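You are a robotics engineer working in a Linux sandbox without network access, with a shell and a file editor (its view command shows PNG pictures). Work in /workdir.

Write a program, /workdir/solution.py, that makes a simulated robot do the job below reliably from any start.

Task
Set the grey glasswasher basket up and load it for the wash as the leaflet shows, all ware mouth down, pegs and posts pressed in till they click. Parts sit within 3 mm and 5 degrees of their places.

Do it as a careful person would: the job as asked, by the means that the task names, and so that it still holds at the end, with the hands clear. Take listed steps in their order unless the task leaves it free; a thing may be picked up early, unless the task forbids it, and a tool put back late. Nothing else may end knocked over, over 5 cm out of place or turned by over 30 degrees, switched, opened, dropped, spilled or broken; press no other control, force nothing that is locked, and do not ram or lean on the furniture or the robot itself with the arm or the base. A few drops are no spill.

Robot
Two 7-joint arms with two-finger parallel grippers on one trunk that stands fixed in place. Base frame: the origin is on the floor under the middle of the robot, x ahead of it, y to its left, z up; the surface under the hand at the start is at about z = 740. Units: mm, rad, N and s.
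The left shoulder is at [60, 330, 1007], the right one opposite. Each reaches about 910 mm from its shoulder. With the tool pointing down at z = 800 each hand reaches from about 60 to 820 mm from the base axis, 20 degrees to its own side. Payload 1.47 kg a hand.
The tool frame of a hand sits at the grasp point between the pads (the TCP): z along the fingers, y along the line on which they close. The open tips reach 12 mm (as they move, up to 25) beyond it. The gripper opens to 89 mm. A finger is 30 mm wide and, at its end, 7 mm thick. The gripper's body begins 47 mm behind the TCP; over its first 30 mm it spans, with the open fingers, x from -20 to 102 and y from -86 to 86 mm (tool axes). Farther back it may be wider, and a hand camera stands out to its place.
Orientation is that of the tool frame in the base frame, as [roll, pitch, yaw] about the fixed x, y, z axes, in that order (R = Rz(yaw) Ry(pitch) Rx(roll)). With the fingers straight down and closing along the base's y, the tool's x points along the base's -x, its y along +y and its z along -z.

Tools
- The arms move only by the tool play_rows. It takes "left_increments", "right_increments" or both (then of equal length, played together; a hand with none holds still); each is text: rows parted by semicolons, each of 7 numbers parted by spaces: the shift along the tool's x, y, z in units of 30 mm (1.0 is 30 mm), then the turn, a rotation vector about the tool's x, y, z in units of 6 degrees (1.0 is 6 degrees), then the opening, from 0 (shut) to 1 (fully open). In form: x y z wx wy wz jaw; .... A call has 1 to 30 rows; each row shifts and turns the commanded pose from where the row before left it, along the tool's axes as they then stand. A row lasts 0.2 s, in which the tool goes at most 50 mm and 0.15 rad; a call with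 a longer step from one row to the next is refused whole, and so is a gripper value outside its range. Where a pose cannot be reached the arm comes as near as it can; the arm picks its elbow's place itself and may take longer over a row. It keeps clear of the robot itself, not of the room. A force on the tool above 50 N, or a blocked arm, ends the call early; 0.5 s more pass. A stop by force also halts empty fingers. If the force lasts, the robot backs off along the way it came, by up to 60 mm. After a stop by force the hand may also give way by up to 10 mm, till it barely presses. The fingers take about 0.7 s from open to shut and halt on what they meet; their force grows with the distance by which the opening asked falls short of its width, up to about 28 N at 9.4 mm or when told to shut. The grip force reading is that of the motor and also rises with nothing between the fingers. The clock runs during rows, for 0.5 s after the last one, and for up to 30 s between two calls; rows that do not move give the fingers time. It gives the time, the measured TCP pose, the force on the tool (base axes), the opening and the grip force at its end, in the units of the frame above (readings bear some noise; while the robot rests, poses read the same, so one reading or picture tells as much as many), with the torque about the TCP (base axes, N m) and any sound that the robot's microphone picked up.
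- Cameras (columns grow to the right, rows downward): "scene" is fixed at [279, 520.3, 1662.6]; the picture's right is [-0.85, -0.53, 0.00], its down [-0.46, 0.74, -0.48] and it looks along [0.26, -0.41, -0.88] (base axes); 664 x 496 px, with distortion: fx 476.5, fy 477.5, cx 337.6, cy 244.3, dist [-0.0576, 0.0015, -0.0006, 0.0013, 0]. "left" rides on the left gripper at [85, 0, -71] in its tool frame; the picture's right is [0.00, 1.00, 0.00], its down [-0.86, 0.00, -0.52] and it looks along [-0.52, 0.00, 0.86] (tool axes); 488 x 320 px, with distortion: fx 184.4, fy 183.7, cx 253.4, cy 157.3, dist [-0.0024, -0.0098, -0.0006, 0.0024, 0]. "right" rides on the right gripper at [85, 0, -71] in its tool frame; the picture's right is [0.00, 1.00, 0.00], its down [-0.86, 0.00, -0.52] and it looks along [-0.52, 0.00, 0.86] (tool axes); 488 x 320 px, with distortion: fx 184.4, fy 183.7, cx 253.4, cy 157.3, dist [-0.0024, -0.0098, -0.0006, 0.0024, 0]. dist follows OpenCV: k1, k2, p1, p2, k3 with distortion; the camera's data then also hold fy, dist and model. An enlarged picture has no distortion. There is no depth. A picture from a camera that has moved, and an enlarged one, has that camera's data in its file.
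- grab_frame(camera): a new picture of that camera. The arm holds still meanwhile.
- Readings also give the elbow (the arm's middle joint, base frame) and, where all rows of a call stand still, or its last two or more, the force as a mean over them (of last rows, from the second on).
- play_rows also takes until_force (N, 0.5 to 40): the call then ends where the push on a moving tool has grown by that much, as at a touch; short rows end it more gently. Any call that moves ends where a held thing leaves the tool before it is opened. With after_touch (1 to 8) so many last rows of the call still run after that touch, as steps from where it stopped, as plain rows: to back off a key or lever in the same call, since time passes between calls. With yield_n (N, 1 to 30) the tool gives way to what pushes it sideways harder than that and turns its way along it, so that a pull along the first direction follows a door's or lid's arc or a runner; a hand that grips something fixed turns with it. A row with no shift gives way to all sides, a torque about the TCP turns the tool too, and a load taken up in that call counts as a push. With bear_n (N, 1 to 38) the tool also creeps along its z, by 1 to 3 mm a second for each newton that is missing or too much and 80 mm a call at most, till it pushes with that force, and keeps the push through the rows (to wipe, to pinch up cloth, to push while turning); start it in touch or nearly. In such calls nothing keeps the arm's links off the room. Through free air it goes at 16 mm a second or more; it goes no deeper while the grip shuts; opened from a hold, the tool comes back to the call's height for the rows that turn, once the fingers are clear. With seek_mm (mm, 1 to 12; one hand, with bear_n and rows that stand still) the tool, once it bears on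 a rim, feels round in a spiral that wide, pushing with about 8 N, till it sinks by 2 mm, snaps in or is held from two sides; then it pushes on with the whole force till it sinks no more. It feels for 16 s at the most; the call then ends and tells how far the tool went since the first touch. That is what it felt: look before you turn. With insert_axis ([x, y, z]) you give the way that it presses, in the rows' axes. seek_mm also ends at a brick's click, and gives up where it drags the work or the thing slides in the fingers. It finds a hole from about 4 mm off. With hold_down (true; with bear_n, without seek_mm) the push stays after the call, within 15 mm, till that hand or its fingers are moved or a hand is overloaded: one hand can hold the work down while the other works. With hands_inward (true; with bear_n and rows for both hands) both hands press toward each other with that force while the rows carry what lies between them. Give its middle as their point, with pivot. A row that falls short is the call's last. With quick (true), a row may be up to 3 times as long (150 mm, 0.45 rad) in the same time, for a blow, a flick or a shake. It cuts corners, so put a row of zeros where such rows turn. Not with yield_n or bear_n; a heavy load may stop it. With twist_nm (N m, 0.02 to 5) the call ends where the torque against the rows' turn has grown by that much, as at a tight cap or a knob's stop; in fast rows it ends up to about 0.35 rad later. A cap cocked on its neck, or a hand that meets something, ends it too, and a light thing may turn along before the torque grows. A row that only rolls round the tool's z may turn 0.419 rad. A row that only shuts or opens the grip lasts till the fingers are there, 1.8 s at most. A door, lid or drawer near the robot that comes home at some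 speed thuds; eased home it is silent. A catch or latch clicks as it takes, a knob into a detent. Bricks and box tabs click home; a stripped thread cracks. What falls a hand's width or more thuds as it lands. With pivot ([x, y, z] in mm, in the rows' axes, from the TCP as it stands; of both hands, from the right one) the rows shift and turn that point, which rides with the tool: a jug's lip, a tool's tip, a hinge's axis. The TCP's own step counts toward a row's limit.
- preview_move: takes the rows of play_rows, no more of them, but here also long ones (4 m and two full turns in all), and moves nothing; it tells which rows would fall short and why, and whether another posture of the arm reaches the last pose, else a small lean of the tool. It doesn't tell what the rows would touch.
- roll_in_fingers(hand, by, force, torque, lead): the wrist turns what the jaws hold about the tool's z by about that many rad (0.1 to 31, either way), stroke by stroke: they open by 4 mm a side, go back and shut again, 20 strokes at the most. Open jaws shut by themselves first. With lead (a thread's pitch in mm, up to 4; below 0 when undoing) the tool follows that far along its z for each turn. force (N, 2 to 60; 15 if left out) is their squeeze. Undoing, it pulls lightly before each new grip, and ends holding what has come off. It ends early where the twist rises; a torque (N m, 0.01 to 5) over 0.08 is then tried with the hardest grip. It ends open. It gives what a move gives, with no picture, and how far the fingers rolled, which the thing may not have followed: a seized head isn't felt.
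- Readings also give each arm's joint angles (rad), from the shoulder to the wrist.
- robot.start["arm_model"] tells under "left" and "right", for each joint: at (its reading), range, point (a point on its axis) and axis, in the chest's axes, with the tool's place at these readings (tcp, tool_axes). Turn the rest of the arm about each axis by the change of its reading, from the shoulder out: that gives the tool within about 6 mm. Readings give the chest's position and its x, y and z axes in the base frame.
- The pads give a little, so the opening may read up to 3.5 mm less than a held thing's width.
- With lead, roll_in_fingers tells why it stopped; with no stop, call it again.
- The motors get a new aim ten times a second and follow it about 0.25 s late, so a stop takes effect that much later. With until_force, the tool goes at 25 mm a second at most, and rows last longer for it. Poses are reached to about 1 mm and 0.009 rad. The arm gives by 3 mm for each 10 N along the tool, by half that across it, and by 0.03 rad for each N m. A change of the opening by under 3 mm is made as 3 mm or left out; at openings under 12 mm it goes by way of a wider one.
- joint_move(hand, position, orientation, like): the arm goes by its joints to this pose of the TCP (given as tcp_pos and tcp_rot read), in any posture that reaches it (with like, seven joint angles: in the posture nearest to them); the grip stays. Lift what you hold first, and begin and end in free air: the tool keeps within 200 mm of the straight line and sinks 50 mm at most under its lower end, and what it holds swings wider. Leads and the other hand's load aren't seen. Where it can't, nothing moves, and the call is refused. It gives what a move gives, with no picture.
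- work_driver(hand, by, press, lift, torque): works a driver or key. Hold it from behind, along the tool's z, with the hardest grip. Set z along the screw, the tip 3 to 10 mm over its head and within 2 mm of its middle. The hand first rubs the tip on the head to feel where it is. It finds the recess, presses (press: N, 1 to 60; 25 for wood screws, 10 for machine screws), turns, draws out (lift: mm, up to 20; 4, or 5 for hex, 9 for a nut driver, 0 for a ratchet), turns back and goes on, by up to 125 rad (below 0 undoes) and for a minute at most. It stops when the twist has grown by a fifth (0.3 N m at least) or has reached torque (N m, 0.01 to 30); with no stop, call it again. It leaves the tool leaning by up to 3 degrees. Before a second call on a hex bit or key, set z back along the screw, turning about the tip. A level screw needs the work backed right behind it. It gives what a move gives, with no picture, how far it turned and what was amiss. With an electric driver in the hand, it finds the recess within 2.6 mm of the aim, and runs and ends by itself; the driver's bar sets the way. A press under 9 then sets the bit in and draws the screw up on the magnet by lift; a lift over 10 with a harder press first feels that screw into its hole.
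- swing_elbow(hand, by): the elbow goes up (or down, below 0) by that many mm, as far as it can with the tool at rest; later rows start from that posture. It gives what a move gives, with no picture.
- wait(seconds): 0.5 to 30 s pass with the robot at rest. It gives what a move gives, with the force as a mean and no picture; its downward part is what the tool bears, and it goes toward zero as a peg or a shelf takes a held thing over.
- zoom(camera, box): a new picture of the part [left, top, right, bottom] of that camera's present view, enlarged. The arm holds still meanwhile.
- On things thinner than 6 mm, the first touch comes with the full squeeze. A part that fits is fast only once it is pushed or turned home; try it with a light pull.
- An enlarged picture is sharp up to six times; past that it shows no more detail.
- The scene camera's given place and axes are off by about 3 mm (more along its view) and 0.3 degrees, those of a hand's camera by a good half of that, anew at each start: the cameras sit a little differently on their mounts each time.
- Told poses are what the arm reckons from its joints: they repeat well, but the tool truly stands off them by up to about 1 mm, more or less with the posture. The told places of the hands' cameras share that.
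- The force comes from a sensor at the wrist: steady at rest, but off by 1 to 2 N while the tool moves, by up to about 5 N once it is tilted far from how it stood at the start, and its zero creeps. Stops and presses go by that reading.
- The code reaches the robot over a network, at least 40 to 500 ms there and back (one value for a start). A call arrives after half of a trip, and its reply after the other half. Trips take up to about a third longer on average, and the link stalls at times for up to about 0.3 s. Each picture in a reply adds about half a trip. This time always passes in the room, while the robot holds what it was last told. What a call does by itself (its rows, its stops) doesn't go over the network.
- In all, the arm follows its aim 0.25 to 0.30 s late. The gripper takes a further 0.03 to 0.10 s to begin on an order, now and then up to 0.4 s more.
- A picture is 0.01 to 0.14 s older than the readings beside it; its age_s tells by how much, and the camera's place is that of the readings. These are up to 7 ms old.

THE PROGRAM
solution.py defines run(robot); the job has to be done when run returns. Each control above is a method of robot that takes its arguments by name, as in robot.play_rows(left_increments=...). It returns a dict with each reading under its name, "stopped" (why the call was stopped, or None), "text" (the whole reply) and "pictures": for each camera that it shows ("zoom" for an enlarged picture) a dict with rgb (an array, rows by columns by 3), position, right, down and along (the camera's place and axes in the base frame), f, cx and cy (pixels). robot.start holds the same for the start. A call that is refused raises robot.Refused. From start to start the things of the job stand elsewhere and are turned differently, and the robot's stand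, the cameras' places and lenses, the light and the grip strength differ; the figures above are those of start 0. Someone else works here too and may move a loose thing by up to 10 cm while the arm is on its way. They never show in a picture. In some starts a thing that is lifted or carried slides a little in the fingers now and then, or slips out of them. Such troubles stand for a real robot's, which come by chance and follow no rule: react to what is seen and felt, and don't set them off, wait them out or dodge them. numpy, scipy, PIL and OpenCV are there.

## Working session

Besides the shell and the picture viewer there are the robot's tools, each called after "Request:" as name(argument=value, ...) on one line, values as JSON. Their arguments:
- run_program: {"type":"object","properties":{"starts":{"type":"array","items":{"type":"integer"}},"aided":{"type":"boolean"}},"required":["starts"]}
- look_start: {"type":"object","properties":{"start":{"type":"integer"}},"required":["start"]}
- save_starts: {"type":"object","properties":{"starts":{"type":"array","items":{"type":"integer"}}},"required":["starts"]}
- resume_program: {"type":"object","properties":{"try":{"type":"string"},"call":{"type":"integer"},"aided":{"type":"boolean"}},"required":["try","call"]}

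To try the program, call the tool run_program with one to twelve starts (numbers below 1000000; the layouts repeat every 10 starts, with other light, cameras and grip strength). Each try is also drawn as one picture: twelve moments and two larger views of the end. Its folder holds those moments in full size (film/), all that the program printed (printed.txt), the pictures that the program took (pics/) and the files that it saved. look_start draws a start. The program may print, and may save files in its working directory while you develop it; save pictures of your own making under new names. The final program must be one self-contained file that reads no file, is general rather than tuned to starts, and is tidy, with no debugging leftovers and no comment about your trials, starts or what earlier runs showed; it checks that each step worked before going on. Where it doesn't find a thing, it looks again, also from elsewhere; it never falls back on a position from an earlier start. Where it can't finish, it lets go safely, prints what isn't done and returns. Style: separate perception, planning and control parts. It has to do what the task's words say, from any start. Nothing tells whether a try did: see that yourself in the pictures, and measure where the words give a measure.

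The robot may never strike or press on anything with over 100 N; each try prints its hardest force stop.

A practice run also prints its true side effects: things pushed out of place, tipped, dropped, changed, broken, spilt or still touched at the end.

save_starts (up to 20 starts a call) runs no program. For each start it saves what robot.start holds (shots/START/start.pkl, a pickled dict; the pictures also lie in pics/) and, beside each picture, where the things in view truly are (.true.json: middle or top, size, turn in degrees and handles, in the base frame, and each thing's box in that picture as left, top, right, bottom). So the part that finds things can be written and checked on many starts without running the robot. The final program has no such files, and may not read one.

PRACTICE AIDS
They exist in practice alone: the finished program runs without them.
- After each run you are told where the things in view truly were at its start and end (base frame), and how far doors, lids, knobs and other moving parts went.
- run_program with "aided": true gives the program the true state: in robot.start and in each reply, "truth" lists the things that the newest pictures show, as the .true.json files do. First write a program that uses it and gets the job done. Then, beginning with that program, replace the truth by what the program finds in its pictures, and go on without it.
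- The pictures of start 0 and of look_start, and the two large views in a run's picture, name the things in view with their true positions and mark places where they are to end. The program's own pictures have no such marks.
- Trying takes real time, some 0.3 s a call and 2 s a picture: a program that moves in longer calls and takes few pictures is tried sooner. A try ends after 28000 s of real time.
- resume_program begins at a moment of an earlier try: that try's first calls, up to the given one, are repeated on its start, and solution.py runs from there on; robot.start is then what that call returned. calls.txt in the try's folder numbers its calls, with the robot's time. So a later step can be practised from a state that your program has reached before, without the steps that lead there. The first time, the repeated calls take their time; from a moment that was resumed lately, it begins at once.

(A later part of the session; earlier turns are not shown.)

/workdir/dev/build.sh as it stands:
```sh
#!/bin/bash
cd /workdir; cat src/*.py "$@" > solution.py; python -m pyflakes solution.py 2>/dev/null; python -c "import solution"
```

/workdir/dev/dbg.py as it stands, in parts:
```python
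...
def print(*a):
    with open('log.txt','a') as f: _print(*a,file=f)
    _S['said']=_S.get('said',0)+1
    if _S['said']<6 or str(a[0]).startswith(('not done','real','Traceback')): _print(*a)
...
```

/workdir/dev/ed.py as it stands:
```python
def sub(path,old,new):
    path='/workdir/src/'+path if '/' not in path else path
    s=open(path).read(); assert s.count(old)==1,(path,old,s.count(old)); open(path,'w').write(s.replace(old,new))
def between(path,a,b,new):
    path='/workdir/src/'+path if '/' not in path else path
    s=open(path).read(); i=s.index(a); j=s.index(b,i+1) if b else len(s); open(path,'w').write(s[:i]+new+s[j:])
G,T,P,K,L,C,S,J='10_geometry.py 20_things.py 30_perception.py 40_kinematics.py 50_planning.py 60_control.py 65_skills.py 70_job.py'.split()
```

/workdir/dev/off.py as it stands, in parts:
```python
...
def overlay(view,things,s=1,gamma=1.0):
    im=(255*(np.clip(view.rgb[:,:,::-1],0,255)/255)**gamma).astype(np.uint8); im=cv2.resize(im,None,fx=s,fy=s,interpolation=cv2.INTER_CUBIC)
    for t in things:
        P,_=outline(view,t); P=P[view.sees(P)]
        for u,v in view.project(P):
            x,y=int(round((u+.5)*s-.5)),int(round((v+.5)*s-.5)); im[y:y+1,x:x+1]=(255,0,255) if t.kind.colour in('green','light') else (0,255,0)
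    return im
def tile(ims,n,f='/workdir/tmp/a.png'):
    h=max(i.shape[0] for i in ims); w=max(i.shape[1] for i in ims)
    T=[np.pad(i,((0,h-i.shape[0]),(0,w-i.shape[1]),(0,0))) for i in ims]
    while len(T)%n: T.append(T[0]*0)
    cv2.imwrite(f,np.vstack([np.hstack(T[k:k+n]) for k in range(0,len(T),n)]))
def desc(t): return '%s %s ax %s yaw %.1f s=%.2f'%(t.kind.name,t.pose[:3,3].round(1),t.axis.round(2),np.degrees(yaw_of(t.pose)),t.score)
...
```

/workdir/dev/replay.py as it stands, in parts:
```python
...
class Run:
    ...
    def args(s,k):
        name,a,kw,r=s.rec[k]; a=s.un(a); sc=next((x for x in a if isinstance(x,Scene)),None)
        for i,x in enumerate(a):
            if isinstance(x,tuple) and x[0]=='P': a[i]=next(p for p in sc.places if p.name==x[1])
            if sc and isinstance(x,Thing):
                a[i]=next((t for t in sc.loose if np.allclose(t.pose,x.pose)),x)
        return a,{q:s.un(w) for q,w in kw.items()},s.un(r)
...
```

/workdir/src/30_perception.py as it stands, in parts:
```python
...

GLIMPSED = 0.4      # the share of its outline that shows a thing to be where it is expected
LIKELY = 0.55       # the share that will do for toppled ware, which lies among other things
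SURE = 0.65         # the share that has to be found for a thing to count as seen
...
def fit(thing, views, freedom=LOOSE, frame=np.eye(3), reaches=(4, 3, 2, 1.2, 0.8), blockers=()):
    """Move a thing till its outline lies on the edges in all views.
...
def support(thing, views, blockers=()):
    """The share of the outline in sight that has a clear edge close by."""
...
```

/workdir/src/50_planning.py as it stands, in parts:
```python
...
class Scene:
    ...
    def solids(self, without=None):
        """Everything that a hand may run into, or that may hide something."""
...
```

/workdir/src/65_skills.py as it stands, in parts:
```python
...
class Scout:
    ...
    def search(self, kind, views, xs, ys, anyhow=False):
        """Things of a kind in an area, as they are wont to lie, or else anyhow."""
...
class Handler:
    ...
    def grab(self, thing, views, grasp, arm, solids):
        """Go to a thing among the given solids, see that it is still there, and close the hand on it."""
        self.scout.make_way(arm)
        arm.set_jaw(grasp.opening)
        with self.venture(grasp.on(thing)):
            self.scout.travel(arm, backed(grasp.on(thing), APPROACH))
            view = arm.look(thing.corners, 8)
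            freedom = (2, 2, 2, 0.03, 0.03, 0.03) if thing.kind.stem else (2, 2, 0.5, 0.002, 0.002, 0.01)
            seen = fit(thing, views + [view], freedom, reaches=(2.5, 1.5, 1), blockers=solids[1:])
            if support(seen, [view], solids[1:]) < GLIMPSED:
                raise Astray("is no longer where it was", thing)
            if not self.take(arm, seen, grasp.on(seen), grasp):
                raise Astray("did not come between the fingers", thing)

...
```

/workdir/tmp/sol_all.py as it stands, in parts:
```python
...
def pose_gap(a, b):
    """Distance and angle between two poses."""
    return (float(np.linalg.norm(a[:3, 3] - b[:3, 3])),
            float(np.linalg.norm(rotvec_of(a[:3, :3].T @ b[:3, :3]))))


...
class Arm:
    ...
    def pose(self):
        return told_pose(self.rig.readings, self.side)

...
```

```bash
cd /workdir; n=$(grep -n "^near left post: the left" runs/031_start71/log.txt | cut -d: -f1); sed -n "$((n-8)),$((n+6))p" runs/031_start71/log.txt | cut -c1-260; echo; n=$(grep -n "^far right post: the post has sh" runs/031_start74/log.txt | head -1| cut -d: -f1); sed -n "$((n-16)),$((n+34))p" runs/031_start74/log.txt | grep -v "register\| \. F" | cut -c1-200
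```

```text
[ 2026 #877]   find_in_hand r475 [v243 v244] -> <post [ 575.5 -219.1  889.3] ax[-0.02 -0.76  0.66] yaw-131.5 s0.92>  
[ 2035 #881]   feel  right [  0.46  26.23 -14.54] 4 -> 31.11 of 30.0 f4 F=[-1.3 -0.4  0.1] q=[-0.53  0.43  0.3   1.9   0.95  1.33  0.85] (4s)
[ 2036 #882]   take  right -> True w=21.6 F=[-0.1 -0.5  0.1] (9s)
[ 2039 #886]   find_in_hand r476 [v245 v246] -> <post [ 574.7 -218.9  889.3] ax[-0.01 -0.76  0.65] yaw-132.2 s0.99>  
[ 2046 #888]  plan_place r477 near left post -> [0.02 <T [446.1 122.1 843.9] z[-0.2  -0.05 -0.98] x[ 0.95  0.25 -0.2 ]>]  
[ 2046 #888]  > seat right near left post <T [446.1 122.1 843.9] z[-0.2  -0.05 -0.98] x[ 0.95  0.25 -0.2 ]>
[ 2052 #891]   route r478 left <T [518.3 471.6 977.9] z[-0.   -0.01 -1.  ] x[ 1.    0.01 -0.  ]> <T [358.5  49.6 858.9] z[ 0.74  0.64 -0.21] x[ 0.56 -0.4   0.73]> 35 (5s)
[ 2063 #893]     ~ play_rows left hand out of reach, approached as far as the arm can: row 2 (row 2: the arm would meet the robot's body; short by 18.0 mm and 0.0 rad)
near left post: the left hand did not get there
[ 2063 #894]  route r479 left <T [299.1  99.5 856.6] z[ 0.74  0.64 -0.21] x[ 0.55 -0.41  0.73]> <T [520. 470. 980.] z[ 0. -0. -1.] x[1. 0. 0.]> 34 (7s)
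[ 2079 #897]  plan_place r480 near left post -> [0.03 <T [444.3 124.8 843.9] z[-0.14 -0.14 -0.98] x[ 0.69  0.69 -0.2 ]>]  
[ 2079 #897]  > seat right near left post <T [444.3 124.8 843.9] z[-0.14 -0.14 -0.98] x[ 0.69  0.69 -0.2 ]>
[ 2084 #898]   route r481 left <T [520. 470. 980.] z[ 0. -0. -1.] x[1. 0. 0.]> <T [370.8  42.7 872.6] z[ 0.63  0.7  -0.33] x[ 0.72 -0.69 -0.1 ]> NONE (2s)
[ 2084 #899]     ~ preview_move left hand would fall short: row 18, 19 (row 18: the arm would meet the robot's body; short by 12.0 mm and 0.0 rad; another posture of the arm reaches the last pose)
[ 2084 #899]   route r482 left <T [520. 470. 980.] z[ 0. -0. -1.] x[1. 0. 0.]> <T [355.2  58.1 868.8] z[ 0.77  0.56 -0.3 ] x[-0.35  0.77  0.53]> NONE (11s)

[ 1655 #851]   find_in_hand r441 [v235 v236] -> <post [ 625.1 -218.1  887.6] ax[-0.01  0.5   0.87] yaw-8.1 s0.92>  
[ 1662 #854]   change_posture  right -> None  (2s)
[ 1662 #854]  plan_place r442 far right post -> [0.19 <T [ 709.5 -113.6  839.3] z[ 0.34 -0.23 -0.91] x[ 0.74 -0.52  0.42]>]  
[ 1662 #854]  > seat left far right post <T [ 709.5 -113.6  839.3] z[ 0.34 -0.23 -0.91] x[ 0.74 -0.52  0.42]>
[ 1671 #860]   find_in_hand r445 [v237 v238] -> <post [ 718.6 -122.6  871.8] ax[ 0.02 -0.02  1.  ] yaw44.7 s0.78>  
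[ 1674 #865]   find_in_hand r448 [v239 v240] -> <post [ 719.5 -122.2  815. ] ax[-0.    0.05  1.  ] yaw44.4 s0.69>  
[ 1677 #870]   find_in_hand r451 [v241 v242] -> <post [ 720.4 -120.2  813.3] ax[ 0.05 -0.01  1.  ] yaw44.8 s0.68>  
[ 1680 #875]   find_in_hand r454 [v243 v244] -> <post [ 720.2 -123.9  808.1] ax[-0.05  0.15  0.99] yaw43.1 s0.71>  
far right post: the post has shifted in the fingers
[ 1685 #877]  plan_place r455 far right post -> [1.27 <T [ 713.7 -109.7  839.4] z[ 0.28 -0.24 -0.93] x[ 0.36 -0.87  0.33]>]  
[ 1685 #877]  > seat left far right post <T [ 713.7 -109.7  839.4] z[ 0.28 -0.24 -0.93] x[ 0.36 -0.87  0.33]>
[ 1693 #882]   find_in_hand r458 [v245 v246] -> <post [ 718.4 -112.8  871.4] ax[-0.07 -0.13  0.99] yaw14.9 s0.81>  
far right post: the post has shifted in the fingers
[ 1697 #884]  plan_place r459 far right post -> [2.06 <T [ 708.9 -111.7  837.5] z[ 0.36 -0.21 -0.91] x[ 0.75 -0.52  0.42]>]  
[ 1697 #884]  > seat left far right post <T [ 708.9 -111.7  837.5] z[ 0.36 -0.21 -0.91] x[ 0.75 -0.52  0.42]>
[ 1705 #889]   find_in_hand r462 [v247 v248] -> <post [ 720.6 -117.7  872. ] ax[ 0.01 -0.05  1.  ] yaw44.7 s0.73>  
[ 1708 #894]   find_in_hand r465 [v249 v250] -> <post [ 719.7 -121.7  813.7] ax[-0.02  0.06  1.  ] yaw44.4 s0.71>  
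[ 1710 #898]   find_in_hand r468 [v251 v252] -> <post [ 720.1 -121.1  814.1] ax[ 0.05 -0.    1.  ] yaw44.6 s0.68>  
[ 1713 #902]   find_in_hand r471 [v253 v254] -> <post [ 720.  -119.9  812.1] ax[ 0.01 -0.    1.  ] yaw44.4 s0.68>  
[ 1715 #903]     ~ play_rows stopped in row 6 (left hand): the force on the tool changed by as much as was asked; the commanded pose now lies on the row's line, as far along as the tool got
[ 1716 #904]     ~ play_rows stopped in row 4 (left hand): the force on the tool changed by as much as was asked; the commanded pose now lies on the row's line, as far along as the tool got
[ 1716 #904]   feel  left [ -0.    -0.   -24.76] 5 -> 3.90 of 24.8 f5 F=[1.1 0.8 1.2] q=[ 0.79  0.96 -0.28  1.14  0.25  0.6  -0.11] (8s)
[ 1717 #905]   feel  left 4 -> 5.50 of 6.1 f25 F=[0.9 0.7 0.7] q=[ 0.79  0.96 -0.29  1.13  0.24  0.61 -0.11] (2s)
far right post: it did not go in
[ 1722 #907]  plan_place r472 far right post -> [2.09 <T [ 712.8 -106.   833.4] z[ 0.26 -0.39 -0.89] x[ 0.37 -0.81  0.46]>]  
[ 1722 #907]  > seat left far right post <T [ 712.8 -106.   833.4] z[ 0.26 -0.39 -0.89] x[ 0.37 -0.81  0.46]>
[ 1729 #912]   find_in_hand r475 [v255 v256] -> <post [ 720.3 -120.7  867.5] ax[-0.05  0.03  1.  ] yaw14.9 s0.78>  
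[ 1733 #917]   find_in_hand r478 [v257 v258] -> <post [ 720.1 -118.   812. ] ax[-0.03 -0.02  1.  ] yaw15.3 s0.81>  
```

```bash
cd /workdir/dev; sed -n 12,60p off.py; cat > e20.py <<'E'
from replay import *
r=Run('031_start79'); a,kw,res=r.args(100); v=a[1][-1]
ims=[overlay(v,[res])]
f=fit(res,[v],(2,2,0.5,0.002,0.002,0.01),reaches=(2.5,1.5,1),blockers=kw['blockers']); print(desc(res),desc(f))
r=Run('031_start74')
for k in (448,454):
    a,kw,res=r.args(k); print(desc(a[0]),'->',desc(res),[round(support(res,[v],a[3]),2) for v in a[2]])
    ims+=[overlay(v,[res]) for v in a[2]]
tile(ims)
E
PYTHONPATH=.:$PYTHONPATH python e20.py
```

```text
    r,d,a=[np.array(pic[k]) for k in('right','down','along')]
    R=np.column_stack([-0.855*d-0.518*a,r,-0.518*d+0.855*a])
    return make_pose(pic['position']-R@np.array([85.5,0,-71.7]),R)
def mkview(f,gains=np.ones(3),err=np.zeros(3),w=88.9):
    p=loadpic(f); T=toolpose(p)
    return View(p,gains,err,[s.at(T) for s in finger_solids(w)+body_solids(w)])
def overlay(view,things,s=1,gamma=1.0):
    im=(255*(np.clip(view.rgb[:,:,::-1],0,255)/255)**gamma).astype(np.uint8); im=cv2.resize(im,None,fx=s,fy=s,interpolation=cv2.INTER_CUBIC)
    for t in things:
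        P,_=outline(view,t); P=P[view.sees(P)]
        for u,v in view.project(P):
            x,y=int(round((u+.5)*s-.5)),int(round((v+.5)*s-.5)); im[y:y+1,x:x+1]=(255,0,255) if t.kind.colour in('green','light') else (0,255,0)
    return im
def tile(ims,n,f='/workdir/tmp/a.png'):
    h=max(i.shape[0] for i in ims); w=max(i.shape[1] for i in ims)
    T=[np.pad(i,((0,h-i.shape[0]),(0,w-i.shape[1]),(0,0))) for i in ims]
    while len(T)%n: T.append(T[0]*0)
    cv2.imwrite(f,np.vstack([np.hstack(T[k:k+n]) for k in range(0,len(T),n)]))
def desc(t): return '%s %s ax %s yaw %.1f s=%.2f'%(t.kind.name,t.pose[:3,3].round(1),t.axis.round(2),np.degrees(yaw_of(t.pose)),t.score)
def wire(im,view,solids,col=(0,255,255),s=1):
    for so in solids:
        if so.round: segs=[np.vstack([c,c[:1]]) for c in (carry(so.pose,circle(so.half[0],24,z)) for z in(-so.half[2],so.half[2]))]
        else:
            C=so.corners(); segs=[np.linspace(C[i],C[j],12) for i in range(8) for j in range(i) if bin(i^j).count('1')==1]
        for P in segs:
            if (view.depth(P)>10).all(): cv2.polylines(im,[np.rint(((view.project(P)+.5)*s-.5)*4).astype(np.int32)],False,col,1,cv2.LINE_AA,2)
    return im
cross divider [ 659.9 -277.7  794. ] ax [0. 0. 1.] yaw 97.5 s=0.74 cross divider [ 661.2 -277.9  794. ] ax [0. 0. 1.] yaw 97.2 s=0.95
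post [ 719.8 -120.   812.8] ax [-0. -0.  1.] yaw 44.6 s=0.78 -> post [ 719.5 -122.2  815. ] ax [-0.    0.05  1.  ] yaw 44.4 s=0.69 [np.float32(0.63), np.float32(0.73)]
post [ 720.1 -119.6  811.9] ax [-0.  0.  1.] yaw 44.8 s=0.68 -> post [ 720.2 -123.9  808.1] ax [-0.05  0.15  0.99] yaw 43.1 s=0.71 [np.float32(0.64), np.float32(0.75)]Traceback (most recent call last):
  File "/workdir/dev/e20.py", line 9, in <module>
    tile(ims)
    ~~~~^^^^^
TypeError: tile() missing 1 required positional argument: 'n'
```

```bash
cd /workdir/dev; sed -i 's/tile(ims)/tile(ims,3)/; s/overlay(v,\[res\]) for/overlay(v,[res],1,0.6) for/' e20.py; PYTHONPATH=.:$PYTHONPATH python e20.py >/dev/null
```

```text
(no output)
```

View /workdir/tmp/a.png

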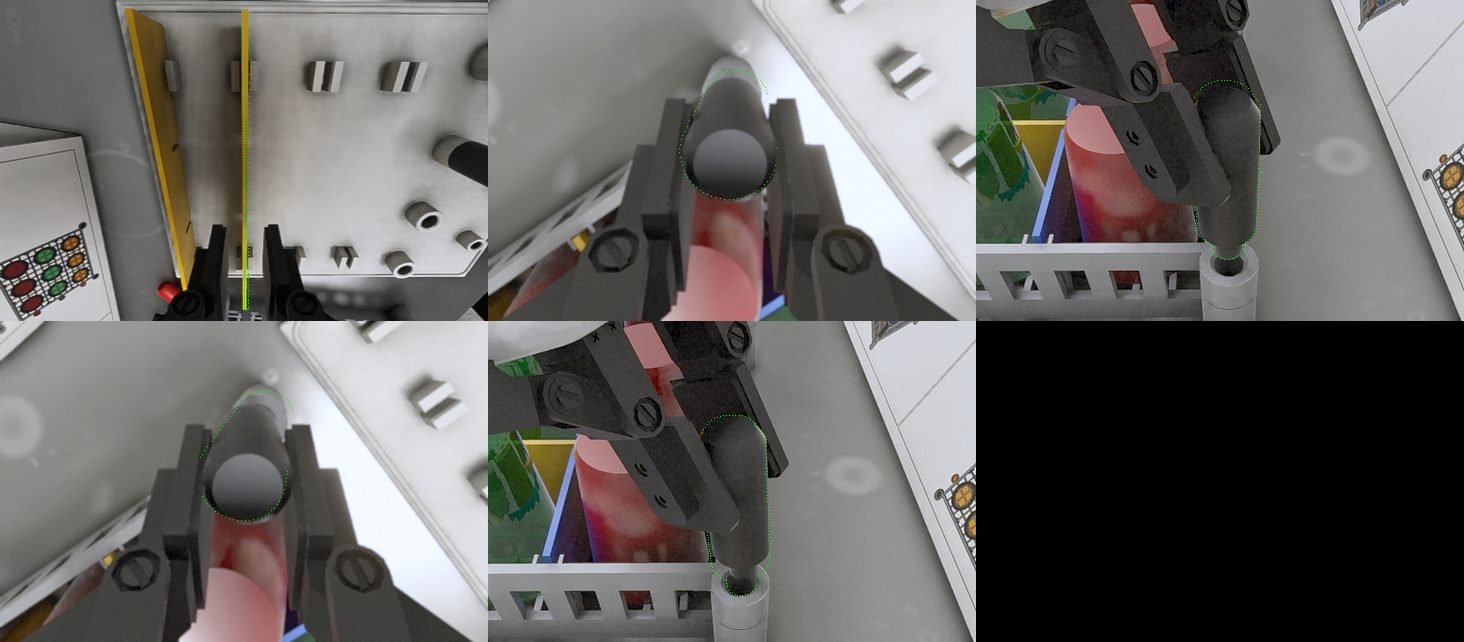

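```bash
cd /workdir/dev; ls -d ../runs/*/v | sed 's/_start.*//' | sort | uniq -c; cat > e21.py <<'E'
from replay import *
import re,os
n=0
for root in sorted(glob.glob('/workdir/runs/*/v')):
    name=root.split('/')[-2]
    try: r=Run(name); L=open(r.root+'log.txt').read().split('\n')
    except Exception: continue
    for i,line in enumerate(L):
        m=re.match(r'\[ *\d+ #(\d+)\] +support r(\d+) \[v(\d+)\] -> ([\d.]+)',line)
        if not m: continue
        n+=1
        if float(m.group(4))>0.55: continue
        try: a,kw,res=r.args(int(m.group(2))-1)
        except Exception as e: continue
        f=fit(res,a[1][-1:],(2,2,2,.03,.03,.03) if res.kind.stem else (2,2,0.5,0.002,0.002,0.01),reaches=(2.5,1.5,1),blockers=kw['blockers'])
        nxt=''
        if float(m.group(4))<0.4:
            l=next((l for l in L[i:] if '> pick' in l),'')
            q=re.search(r'<[a-z ]+\[([-\d. ]+)\]',l); nxt='next pick %.0f mm off'%np.linalg.norm(np.array(q.group(1).split(),float)-res.pose[:3,3]) if q else ''
        print(name,res.kind.name,m.group(4),'%.2f'%f.score,'d%.1f'%pose_gap(f.pose,res.pose)[0],nxt,flush=True)
print(n)
E
PYTHONPATH=.:$PYTHONPATH python e21.py | tail -70
```

```text
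      1 ../runs/012
      4 ../runs/013
      1 ../runs/014
      1 ../runs/015
     10 ../runs/016
     10 ../runs/019
      1 ../runs/020
     10 ../runs/021
     10 ../runs/022
     10 ../runs/024
     10 ../runs/025
      1 ../runs/026
      1 ../runs/027
      1 ../runs/028
      1 ../runs/029
      1 ../runs/030
     10 ../runs/031
019_start42 red beaker 0.48 0.95 d1.4 
019_start43 green peg 0.16 0.08 d0.9 next pick 31 mm off
019_start44 green peg 0.35 0.92 d1.3 next pick 2 mm off
019_start44 orange peg 0.10 0.05 d0.6 next pick 62 mm off
019_start44 red beaker 0.25 0.61 d1.9 next pick 1 mm off
019_start47 green glass 0.39 0.61 d2.3 
021_start50 cross divider 0.09 0.91 d1.6 next pick 52 mm off
021_start51 red beaker 0.32 0.65 d1.7 next pick 1 mm off
021_start51 red beaker 0.52 0.67 d1.2 
021_start52 long divider 0.14 0.97 d1.5 next pick 0 mm off
021_start52 long divider 0.18 0.94 d1.4 next pick 1 mm off
021_start52 red beaker 0.51 0.95 d1.5 
021_start52 post 0.09 0.16 d1.7 next pick 313 mm off
021_start53 red peg 0.00 0.00 d0.0 next pick 102 mm off
021_start54 green glass 0.01 0.01 d0.5 next pick 82 mm off
021_start54 post 0.19 0.94 d2.3 next pick 594 mm off
021_start54 green glass 0.35 0.47 d0.7 
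021_start56 green peg 0.15 0.85 d2.0 next pick 1 mm off
021_start56 green peg 0.27 0.94 d1.6 next pick 0 mm off
021_start56 amber glass 0.37 0.95 d2.2 next pick 0 mm off
021_start56 amber glass 0.45 0.95 d2.1 
021_start57 red beaker 0.41 0.66 d1.3 
021_start57 green glass 0.36 0.59 d1.7 
021_start57 green glass 0.47 0.57 d0.8 
021_start58 cross divider 0.27 0.99 d1.6 next pick 50 mm off
021_start58 cross divider 0.05 0.96 d1.5 next pick 5 mm off
021_start58 amber glass 0.48 0.59 d0.5 
021_start58 amber glass 0.16 0.60 d3.5 next pick 9 mm off
021_start58 amber glass 0.40 0.92 d2.0 
021_start58 amber glass 0.54 0.52 d0.7 
021_start58 amber glass 0.53 0.53 d0.1 
021_start58 amber glass 0.51 0.58 d0.4 
021_start58 amber glass 0.52 0.55 d0.3 
021_start58 amber glass 0.46 0.50 d0.6 
021_start58 amber glass 0.48 0.46 d0.3 
021_start58 amber glass 0.52 0.53 d0.3 
021_start58 amber glass 0.48 0.49 d0.5 
021_start59 red beaker 0.55 0.80 d1.8 
022_start34 cross divider 0.42 0.43 d0.9 
022_start36 cross divider 0.44 0.98 d1.1 
025_start41 red beaker 0.40 0.69 d1.1 
025_start41 amber glass 0.36 0.40 d1.7 next pick 202 mm off
025_start41 amber glass 0.55 0.57 d0.2 
025_start43 green glass 0.01 0.01 d0.1 next pick 58 mm off
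025_start44 red beaker 0.40 0.56 d1.2 
025_start48 cross divider 0.41 0.98 d1.1 
025_start48 red beaker 0.09 0.11 d0.6 next pick 30 mm off
025_start49 amber glass 0.01 0.01 d0.2 next pick 126 mm off
031_start71 red beaker 0.29 0.54 d1.5 next pick 0 mm off
031_start71 red beaker 0.49 0.62 d1.0 
031_start72 red beaker 0.46 0.57 d1.0 
031_start73 orange peg 0.15 0.19 d0.3 next pick 89 mm off
031_start73 orange peg 0.48 0.48 d0.2 
031_start74 red beaker 0.05 0.07 d0.5 next pick 126 mm off
031_start76 red beaker 0.45 0.75 d1.7 
031_start78 red beaker 0.33 0.56 d1.8 next pick 215 mm off
031_start78 red beaker 0.31 0.58 d1.9 next pick 215 mm off
031_start78 red beaker 0.40 0.62 d1.7 
031_start78 red beaker 0.34 0.75 d1.7 next pick 215 mm off
031_start78 red beaker 0.26 0.59 d1.4 next pick 214 mm off
031_start78 red beaker 0.50 0.65 d1.4 
031_start78 red beaker 0.39 0.78 d2.1 next pick 215 mm off
031_start78 red beaker 0.32 0.68 d1.6 next pick 215 mm off
031_start78 red beaker 0.33 0.74 d2.0 next pick 215 mm off
031_start78 red beaker 0.15 0.70 d2.0 next pick 215 mm off
031_start78 red beaker 0.40 0.58 d1.6 
031_start79 long divider 0.09 0.94 d1.6 next pick 2 mm off
031_start79 cross divider 0.35 0.95 d1.4 next pick 51 mm off
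031_start79 green glass 0.51 0.60 d0.5 
1013
```

```bash
cd /workdir/dev; cat > p3.py <<'E'
from ed import *
sub(S,'''            if support(seen, [view], solids[1:]) < GLIMPSED:
''','''            if fit(seen, [view], freedom, reaches=(2.5, 1.5, 1), blockers=solids[1:]).score < GONE:
''')
sub(P,'''GLIMPSED = 0.4      # the share of its outline that shows a thing to be where it is expected
''','''GONE = 0.3          # with less than this share of its outline found, a thing has been moved
GLIMPSED = 0.4      # the share that shows a thing to be where it is expected
''')
E
python p3.py; cd ..; dev/build.sh dev/dbg.py
```

```text
(no output)
```

Request:
run_program(starts=[80,81,82,83,84,85,86,87,88,89])

```text
start 80: the program ran to its end; ended at 2151 s after 985 calls; force stops 0; side effects: none; picture: runs/032_start80/film.png
truly, at the start (base frame, mm): 
truly, at the end (base frame, mm): long divider middle [589.0, 101.0, 771.0], turned -90.0 degrees; cross divider middle [554.0, 139.0, 771.0], turned 180.0 degrees; long divider middle [518.0, 101.0, 771.0], turned -90.0 degrees; cross divider middle [553.0, 65.0, 771.0], turned 180.0 degrees; amber water glass middle [484.0, 102.0, 785.0], turned 81.0 degrees; amber water glass middle [483.0, 176.0, 785.0], turned 130.0 degrees; amber water glass middle [483.0, 28.0, 785.0], turned 67.0 degrees; green water glass middle [554.0, 101.0, 788.0], turned 64.0 degrees; green water glass middle [554.0, 175.0, 788.0], turned 40.0 degrees; green water glass middle [554.0, 27.0, 788.0], turned 79.0 degrees; red coffee beaker middle [622.0, 28.0, 786.0], turned 64.0 degrees; red coffee beaker middle [624.0, 101.0, 786.0], turned 79.0 degrees; red coffee beaker middle [624.0, 174.0, 786.0], turned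 37.0 degrees; stacking post middle [669.0, 222.0, 810.0], turned -144.0 degrees; stacking post middle [438.0, -19.0, 810.0], turned 78.0 degrees; stacking post middle [439.0, 223.0, 810.0], turned 168.0 degrees
green peg: the green peg is no longer where it was
near right post: the post has slipped from the fingers
real 3546 s, sim 2151 s, 2 lines

start 81: the program ran to its end; ended at 2185 s after 1081 calls; force stops 0; side effects: none; picture: runs/032_start81/film.png
truly, at the start (base frame, mm): 
truly, at the end (base frame, mm): long divider middle [593.0, 2.0, 771.0], turned 89.0 degrees; cross divider middle [559.0, 40.0, 771.0], turned 180.0 degrees; long divider middle [523.0, 3.0, 771.0], turned -91.0 degrees; cross divider middle [557.0, -34.0, 771.0], turned 180.0 degrees; amber water glass middle [487.0, -71.0, 785.0], turned 101.0 degrees; amber water glass middle [489.0, 77.0, 785.0], turned 111.0 degrees; amber water glass middle [487.0, 3.0, 785.0], turned 38.0 degrees; green water glass middle [558.0, 77.0, 788.0], turned 57.0 degrees; green water glass middle [558.0, 2.0, 788.0], turned 73.0 degrees; green water glass middle [558.0, -71.0, 788.0], turned 72.0 degrees; red coffee beaker middle [627.0, -73.0, 786.0], turned 54.0 degrees; red coffee beaker middle [627.0, 1.0, 786.0], turned 64.0 degrees; red coffee beaker middle [628.0, 76.0, 786.0], turned 52.0 degrees; stacking post middle [672.0, -119.0, 810.0], turned 128.0 degrees; stacking post middle [674.0, 123.0, 810.0], turned -89.0 degrees; stacking post middle [442.0, -118.0, 810.0], turned -152.0 degrees
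far long divider: it did not go in
green peg: the green peg did not come between the fingers
real 3749 s, sim 2185 s, 2 lines

start 82: the program ran to its end; ended at 2222 s after 1078 calls; force stops 0; side effects: none; picture: runs/032_start82/film.png
truly, at the start (base frame, mm): 
truly, at the end (base frame, mm): long divider middle [590.0, -49.0, 771.0], turned 90.0 degrees; cross divider middle [556.0, -12.0, 771.0], turned 0.0 degrees; long divider middle [520.0, -49.0, 771.0], turned 90.0 degrees; cross divider middle [555.0, -86.0, 771.0], turned 0.0 degrees; amber water glass middle [485.0, -49.0, 785.0], turned 77.0 degrees; amber water glass middle [485.0, 24.0, 785.0], turned 152.0 degrees; amber water glass middle [485.0, -123.0, 785.0], turned 81.0 degrees; green water glass middle [555.0, 24.0, 788.0], turned 42.0 degrees; green water glass middle [555.0, -48.0, 788.0], turned 71.0 degrees; green water glass middle [556.0, -122.0, 788.0], turned 78.0 degrees; red coffee beaker middle [623.0, -48.0, 786.0], turned 71.0 degrees; red coffee beaker middle [625.0, 25.0, 786.0], turned 47.0 degrees; red coffee beaker middle [626.0, -123.0, 786.0], turned 82.0 degrees; stacking post middle [671.0, -170.0, 810.0], turned 96.0 degrees; stacking post middle [441.0, -171.0, 810.0], turned -108.0 degrees; stacking post middle [440.0, 71.0, 810.0], turned 128.0 degrees
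real 3540 s, sim 2222 s, 0 lines

start 83: the program ran to its end; ended at 1874 s after 972 calls; force stops 0; side effects: none; picture: runs/032_start83/film.png
truly, at the start (base frame, mm): long divider middle [585.0, -283.0, 771.0], turned -90.0 degrees; cross divider middle [685.0, -283.0, 771.0], turned -90.0 degrees; long divider middle [635.0, -283.0, 771.0], turned -90.0 degrees; cross divider middle [735.0, -283.0, 771.0], turned -90.0 degrees; amber water glass middle [576.0, 284.0, 781.0], turned 92.0 degrees; amber water glass middle [482.0, 200.0, 781.0], turned 92.0 degrees; amber water glass middle [671.0, 367.0, 781.0], turned 92.0 degrees; green water glass middle [476.0, 360.0, 784.0], turned 92.0 degrees; green water glass middle [579.0, 204.0, 784.0], turned 92.0 degrees; green water glass middle [674.0, 287.0, 784.0], turned 92.0 degrees; red coffee beaker middle [479.0, 280.0, 782.0], turned 92.0 degrees; red coffee beaker middle [574.0, 364.0, 782.0], turned 92.0 degrees; red coffee beaker middle [677.0, 208.0, 782.0], turned 92.0 degrees; stacking post middle [496.0, -179.0, 759.0], turned -25.0 degrees; stacking post middle [497.0, -462.0, 751.0], turned -54.0 degrees; stacking post middle [434.0, -151.0, 751.0], turned -136.0 degrees
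truly, at the end (base frame, mm): long divider middle [640.0, 1.0, 771.0], turned -90.0 degrees; cross divider middle [606.0, 38.0, 771.0], turned 180.0 degrees; long divider middle [570.0, 1.0, 771.0], turned -90.0 degrees; cross divider middle [605.0, -36.0, 771.0], turned -180.0 degrees; amber water glass middle [534.0, 75.0, 785.0], turned 141.0 degrees; amber water glass middle [535.0, 0.0, 785.0], turned 108.0 degrees; amber water glass middle [536.0, -73.0, 785.0], turned 99.0 degrees; green water glass middle [605.0, 75.0, 788.0], turned 42.0 degrees; green water glass middle [605.0, -72.0, 788.0], turned 85.0 degrees; green water glass middle [605.0, 0.0, 788.0], turned 61.0 degrees; red coffee beaker middle [675.0, -72.0, 786.0], turned 71.0 degrees; red coffee beaker middle [676.0, 1.0, 786.0], turned 139.0 degrees; red coffee beaker middle [675.0, 75.0, 786.0], turned 56.0 degrees; stacking post middle [490.0, -120.0, 810.0], turned 134.0 degrees; stacking post middle [490.0, 122.0, 810.0], turned -102.0 degrees; stacking post middle [720.0, -120.0, 810.0], turned 123.0 degrees
real 3202 s, sim 1874 s, 0 lines

start 84: the program ran to its end; ended at 1961 s after 1004 calls; force stops 0; side effects: none; picture: runs/032_start84/film.png
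truly, at the start (base frame, mm): long divider middle [579.0, -272.0, 771.0], turned -88.0 degrees; cross divider middle [679.0, -269.0, 771.0], turned -88.0 degrees; long divider middle [629.0, -271.0, 771.0], turned -88.0 degrees; cross divider middle [729.0, -267.0, 771.0], turned -88.0 degrees; amber water glass middle [579.0, 277.0, 781.0], turned 87.0 degrees; amber water glass middle [476.0, 202.0, 781.0], turned 87.0 degrees; amber water glass middle [681.0, 351.0, 781.0], turned 87.0 degrees; green water glass middle [486.0, 362.0, 784.0], turned 87.0 degrees; green water glass middle [574.0, 197.0, 784.0], turned 87.0 degrees; green water glass middle [677.0, 271.0, 784.0], turned 87.0 degrees; red coffee beaker middle [481.0, 282.0, 782.0], turned 87.0 degrees; red coffee beaker middle [583.0, 357.0, 782.0], turned 87.0 degrees; red coffee beaker middle [672.0, 191.0, 782.0], turned 87.0 degrees; stacking post middle [779.0, -9.0, 751.0], turned 119.0 degrees; stacking post middle [549.0, -279.0, 759.0], turned 1.0 degrees; stacking post middle [443.0, -342.0, 759.0], turned -128.0 degrees
truly, at the end (base frame, mm): long divider middle [640.0, 0.0, 771.0], turned -90.0 degrees; cross divider middle [605.0, 37.0, 771.0], turned 180.0 degrees; long divider middle [570.0, 0.0, 771.0], turned -90.0 degrees; cross divider middle [606.0, -36.0, 771.0], turned -180.0 degrees; amber water glass middle [535.0, 74.0, 785.0], turned 48.0 degrees; amber water glass middle [535.0, 0.0, 785.0], turned 95.0 degrees; amber water glass middle [535.0, -74.0, 785.0], turned 90.0 degrees; green water glass middle [605.0, 0.0, 788.0], turned 74.0 degrees; green water glass middle [605.0, -74.0, 788.0], turned 76.0 degrees; green water glass middle [605.0, 74.0, 788.0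], turned 46.0 degrees; red coffee beaker middle [675.0, 0.0, 786.0], turned 163.0 degrees; red coffee beaker middle [675.0, 74.0, 786.0], turned 48.0 degrees; red coffee beaker middle [675.0, -74.0, 786.0], turned 72.0 degrees; stacking post middle [720.0, 121.0, 810.0], turned -111.0 degrees; stacking post middle [490.0, -121.0, 810.0], turned 144.0 degrees; stacking post middle [490.0, 121.0, 810.0], turned 145.0 degrees
real 3262 s, sim 1961 s, 0 lines

start 85: the program ran to its end; ended at 1826 s after 965 calls; force stops 0; side effects: none; picture: runs/032_start85/film.png
truly, at the start (base frame, mm): 
truly, at the end (base frame, mm): long divider middle [690.0, 151.0, 771.0], turned -90.0 degrees; cross divider middle [655.0, 188.0, 771.0], turned -180.0 degrees; long divider middle [620.0, 151.0, 771.0], turned -90.0 degrees; cross divider middle [654.0, 114.0, 771.0], turned -180.0 degrees; amber water glass middle [585.0, 150.0, 785.0], turned 65.0 degrees; amber water glass middle [585.0, 224.0, 785.0], turned 31.0 degrees; amber water glass middle [584.0, 77.0, 785.0], turned 103.0 degrees; green water glass middle [654.0, 223.0, 788.0], turned 44.0 degrees; green water glass middle [655.0, 150.0, 788.0], turned 92.0 degrees; green water glass middle [654.0, 76.0, 788.0], turned 98.0 degrees; red coffee beaker middle [726.0, 77.0, 786.0], turned 150.0 degrees; red coffee beaker middle [724.0, 151.0, 786.0], turned 109.0 degrees; red coffee beaker middle [724.0, 223.0, 786.0], turned 126.0 degrees; stacking post middle [539.0, 271.0, 810.0], turned -178.0 degrees; stacking post middle [770.0, 30.0, 810.0], turned -167.0 degrees; stacking post middle [769.0, 272.0, 810.0], turned 172.0 degrees
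real 3117 s, sim 1826 s, 0 lines

start 86: the program ran to its end; ended at 2259 s after 1007 calls; force stops 0; side effects: none; picture: runs/032_start86/film.png
truly, at the start (base frame, mm): 
truly, at the end (base frame, mm): long divider middle [541.0, 50.0, 771.0], turned -90.0 degrees; cross divider middle [507.0, 88.0, 771.0], turned -180.0 degrees; long divider middle [471.0, 50.0, 771.0], turned -90.0 degrees; cross divider middle [507.0, 14.0, 771.0], turned -180.0 degrees; amber water glass middle [436.0, 125.0, 785.0], turned -5.0 degrees; amber water glass middle [437.0, -23.0, 785.0], turned 75.0 degrees; amber water glass middle [437.0, 50.0, 785.0], turned 53.0 degrees; green water glass middle [506.0, 123.0, 788.0], turned 53.0 degrees; green water glass middle [507.0, 51.0, 788.0], turned 77.0 degrees; green water glass middle [508.0, -22.0, 788.0], turned 70.0 degrees; red coffee beaker middle [577.0, 51.0, 786.0], turned 38.0 degrees; red coffee beaker middle [576.0, 125.0, 786.0], turned 38.0 degrees; red coffee beaker middle [576.0, -24.0, 786.0], turned 83.0 degrees; stacking post middle [391.0, -71.0, 810.0], turned -140.0 degrees; stacking post middle [621.0, -71.0, 810.0], turned -160.0 degrees; stacking post middle [391.0, 171.0, 810.0], turned -117.0 degrees
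real 3713 s, sim 2259 s, 0 lines

start 87: the program ran to its end; ended at 1996 s after 1010 calls; force stops 0; side effects: none; picture: runs/032_start87/film.png
truly, at the start (base frame, mm): 
truly, at the end (base frame, mm): long divider middle [640.0, 1.0, 771.0], turned -90.0 degrees; cross divider middle [605.0, 38.0, 771.0], turned -180.0 degrees; long divider middle [570.0, 1.0, 771.0], turned -90.0 degrees; cross divider middle [605.0, -36.0, 771.0], turned -180.0 degrees; amber water glass middle [535.0, 1.0, 785.0], turned 94.0 degrees; amber water glass middle [534.0, 75.0, 785.0], turned 115.0 degrees; amber water glass middle [536.0, -73.0, 785.0], turned 33.0 degrees; green water glass middle [605.0, 75.0, 788.0], turned 36.0 degrees; green water glass middle [606.0, 2.0, 788.0], turned 75.0 degrees; green water glass middle [606.0, -72.0, 788.0], turned 69.0 degrees; red coffee beaker middle [676.0, -72.0, 786.0], turned 83.0 degrees; red coffee beaker middle [675.0, 76.0, 786.0], turned 40.0 degrees; red coffee beaker middle [674.0, 2.0, 786.0], turned 174.0 degrees; stacking post middle [490.0, 121.0, 810.0], turned 167.0 degrees; stacking post middle [720.0, 123.0, 810.0], turned -52.0 degrees; stacking post middle [721.0, -119.0, 810.0], turned 15.0 degrees
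orange peg: the orange peg did not come between the fingers
real 3291 s, sim 1996 s, 1 lines

start 88: the program ran to its end; ended at 1865 s after 957 calls; force stops 0; side effects: none; picture: runs/032_start88/film.png
truly, at the start (base frame, mm): 
truly, at the end (base frame, mm): long divider middle [641.0, 150.0, 771.0], turned -90.0 degrees; cross divider middle [606.0, 187.0, 771.0], turned 180.0 degrees; long divider middle [570.0, 150.0, 771.0], turned -90.0 degrees; cross divider middle [606.0, 113.0, 771.0], turned -180.0 degrees; amber water glass middle [535.0, 150.0, 785.0], turned 85.0 degrees; amber water glass middle [535.0, 76.0, 785.0], turned 86.0 degrees; amber water glass middle [535.0, 224.0, 785.0], turned 36.0 degrees; green water glass middle [605.0, 76.0, 788.0], turned 74.0 degrees; green water glass middle [605.0, 149.0, 788.0], turned 61.0 degrees; green water glass middle [606.0, 224.0, 788.0], turned 39.0 degrees; red coffee beaker middle [675.0, 76.0, 786.0], turned 77.0 degrees; red coffee beaker middle [675.0, 150.0, 786.0], turned 81.0 degrees; red coffee beaker middle [674.0, 224.0, 786.0], turned 52.0 degrees; stacking post middle [720.0, 271.0, 810.0], turned 131.0 degrees; stacking post middle [490.0, 271.0, 810.0], turned -162.0 degrees; stacking post middle [490.0, 29.0, 810.0], turned -162.0 degrees
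real 3174 s, sim 1865 s, 0 lines

start 89: the program ran to its end; ended at 2035 s after 993 calls; force stops 0; side effects: none; picture: runs/032_start89/film.png
truly, at the start (base frame, mm): 
truly, at the end (base frame, mm): long divider middle [590.0, 1.0, 771.0], turned 90.0 degrees; cross divider middle [555.0, 38.0, 771.0], turned 0.0 degrees; long divider middle [519.0, 1.0, 771.0], turned 90.0 degrees; cross divider middle [554.0, -36.0, 771.0], turned 0.0 degrees; amber water glass middle [485.0, 75.0, 785.0], turned 61.0 degrees; amber water glass middle [485.0, 1.0, 785.0], turned 89.0 degrees; amber water glass middle [485.0, -74.0, 785.0], turned 63.0 degrees; green water glass middle [555.0, 75.0, 788.0], turned 61.0 degrees; green water glass middle [555.0, 1.0, 788.0], turned 76.0 degrees; green water glass middle [554.0, -72.0, 788.0], turned 77.0 degrees; red coffee beaker middle [624.0, -73.0, 786.0], turned 69.0 degrees; red coffee beaker middle [625.0, 74.0, 786.0], turned 51.0 degrees; red coffee beaker middle [625.0, 1.0, 786.0], turned 81.0 degrees; stacking post middle [439.0, -120.0, 810.0], turned 152.0 degrees; stacking post middle [669.0, 122.0, 810.0], turned -10.0 degrees; stacking post middle [669.0, -120.0, 810.0], turned 100.0 degrees
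real 3414 s, sim 2035 s, 0 lines
```

```bash
cd /workdir; cp -r src src_032; for s in 80 81 82 83 84 85 86 87 88 89; do echo "$s checks $(grep -c check_basket runs/032_start$s/log.txt) mends $(grep -c '> mend' runs/032_start$s/log.txt) $(grep ' measure ' runs/032_start$s/log.txt | tail -1 | grep -o 'clicks [0-9]*')"; done; n=$(grep -n "^far long divider: it did" runs/032_start81/log.txt | cut -d: -f1); sed -n "$((n-28)),$((n+14))p" runs/032_start81/log.txt | cut -c1-170 | grep -v "~ play_rows"
```

```text
80 checks 5 mends 0 clicks 7
81 checks 10 mends 0 clicks 7
82 checks 17 mends 1 clicks 7
83 checks 1 mends 0 clicks 7
84 checks 12 mends 0 clicks 7
85 checks 7 mends 0 clicks 7
86 checks 7 mends 0 clicks 7
87 checks 9 mends 1 clicks 7
88 checks 1 mends 0 clicks 7
89 checks 3 mends 1 clicks 7
[  114 #52]  plan_place r62 far long divider -> [0.14 <T [589.9   1.9 797.9] z[-0. -0. -1.] x[ 0.  1. -0.]>]  
[  114 #52]  > seat right far long divider <T [589.9   1.9 797.9] z[-0. -0. -1.] x[ 0.  1. -0.]>
[  125 #57]   register r63 [.] -> 1.95  
[  125 #57]   register r64 [.] -> 2.03  
[  125 #57]   find_in_hand r65 [v27 v28] -> <long divider [591.1   2.9 853.7] ax[0. 0. 1.] yaw89.9 s0.90>  
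[  128 #62]   register r66 [.] -> 1.59  
[  128 #62]   register r67 [.] -> 2.03  
[  128 #62]   find_in_hand r68 [v29 v30] -> <long divider [589.7   1.2 844.7] ax[0. 0. 1.] yaw89.4 s0.95>  
[  132 #67]   register r69 [.] -> 1.59  
[  132 #67]   register r70 [.] -> 2.01  
[  132 #67]   find_in_hand r71 [v31 v32] -> <long divider [589.7   1.2 843.1] ax[0. 0. 1.] yaw89.9 s0.93>  
[  134 #68]   feel  right [-0.   -0.   -5.35] 5 -> 4.90 of 5.3 f5 F=[-0.5  0.1 -0.1] q=[ 0.14  0.73  0.57  1.48 -0.43  1.06 -0.77] (2s)
[  144 #76]   feel  right [ -0.    -0.   -37.45] 5 -> 26.60 of 37.5 f5 F=[-0.9 -0.9  1.9] q=[ 0.15  0.78  0.54  1.5  -0.45  0.99 -0.75] (8s)
[  147 #79]   feel  right [ -0.    -0.   -12.25] 5 -> 3.20 of 12.3 f5 F=[-0.4  0.1  1.3] q=[ 0.15  0.78  0.54  1.5  -0.45  0.98 -0.76] (6s)
[  151 #82]   feel  right [ -0.    -0.   -11.24] 5 -> 3.20 of 11.2 f5 F=[-0.2 -0.2  0.8] q=[ 0.15  0.78  0.54  1.51 -0.44  0.97 -0.75] (6s)
[  155 #85]   feel  right [-0.   -0.   -9.65] 5 -> 2.30 of 9.6 f5 F=[-0.3 -0.4  2. ] q=[ 0.15  0.78  0.54  1.51 -0.45  0.97 -0.75] (5s)
[  160 #88]   feel  right [ -0.    -0.   -10.05] 5 -> 3.40 of 10.1 f5 F=[-0.1  0.   0.4] q=[ 0.15  0.78  0.53  1.51 -0.45  0.96 -0.75] (8s)
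[  164 #89]   feel  right [ 0.    0.   47.33] 4 -> 45.80 of 47.3 f25 F=[-0.5 -0.2 -0.1] q=[ 0.15  0.72  0.55  1.47 -0.41  1.07 -0.77] (6s)
far long divider: it did not go in
[  170 #92]  change_posture  left -> None  (3s)
[  170 #92]  > check_basket
[  181 #97]   fit r72 [v33 v34] -> <basket [556.3   2.3 789.6] ax[-0. -0.  1.] yaw-0.5 s0.91>  
[  181 #97]   fit r73 [v33 v34] -> <basket [556.4   2.4 789.5] ax[-0. -0.  1.] yaw-0.5 s0.91>  
[  181 #97]  plan_place r74 far long divider -> [0.28 <T [592.    3.2 797.4] z[ 0.  0. -1.] x[-0.01 -1.   -0.  ]>]  
[  181 #97]  > seat right far long divider <T [592.    3.2 797.4] z[ 0.  0. -1.] x[-0.01 -1.   -0.  ]>
[  195 #103]   register r75 [.] -> 1.57  
[  195 #103]   register r76 [.] -> 1.16  
[  195 #103]   find_in_hand r77 [v35 v36] -> <long divider [592.4   4.4 849. ] ax[ 0.   -0.01  1.  ] yaw-90.1 s0.99>  
[  198 #108]   register r78 [.] -> 1.68  
[  198 #108]   register r79 [.] -> 1.28  
[  198 #108]   find_in_hand r80 [v37 v38] -> <long divider [591.6   2.2 838.2] ax[ 0. -0.  1.] yaw-90.3 s0.96>  
[  200 #109]   feel  right [-0.  -0.  -0.7] 5 -> 1.10 of 0.7 f5 F=[ 0.1  0.3 -0.2] q=[ 0.32  0.67  0.33  1.46 -0.24  1.05  2.28] (2s)
```

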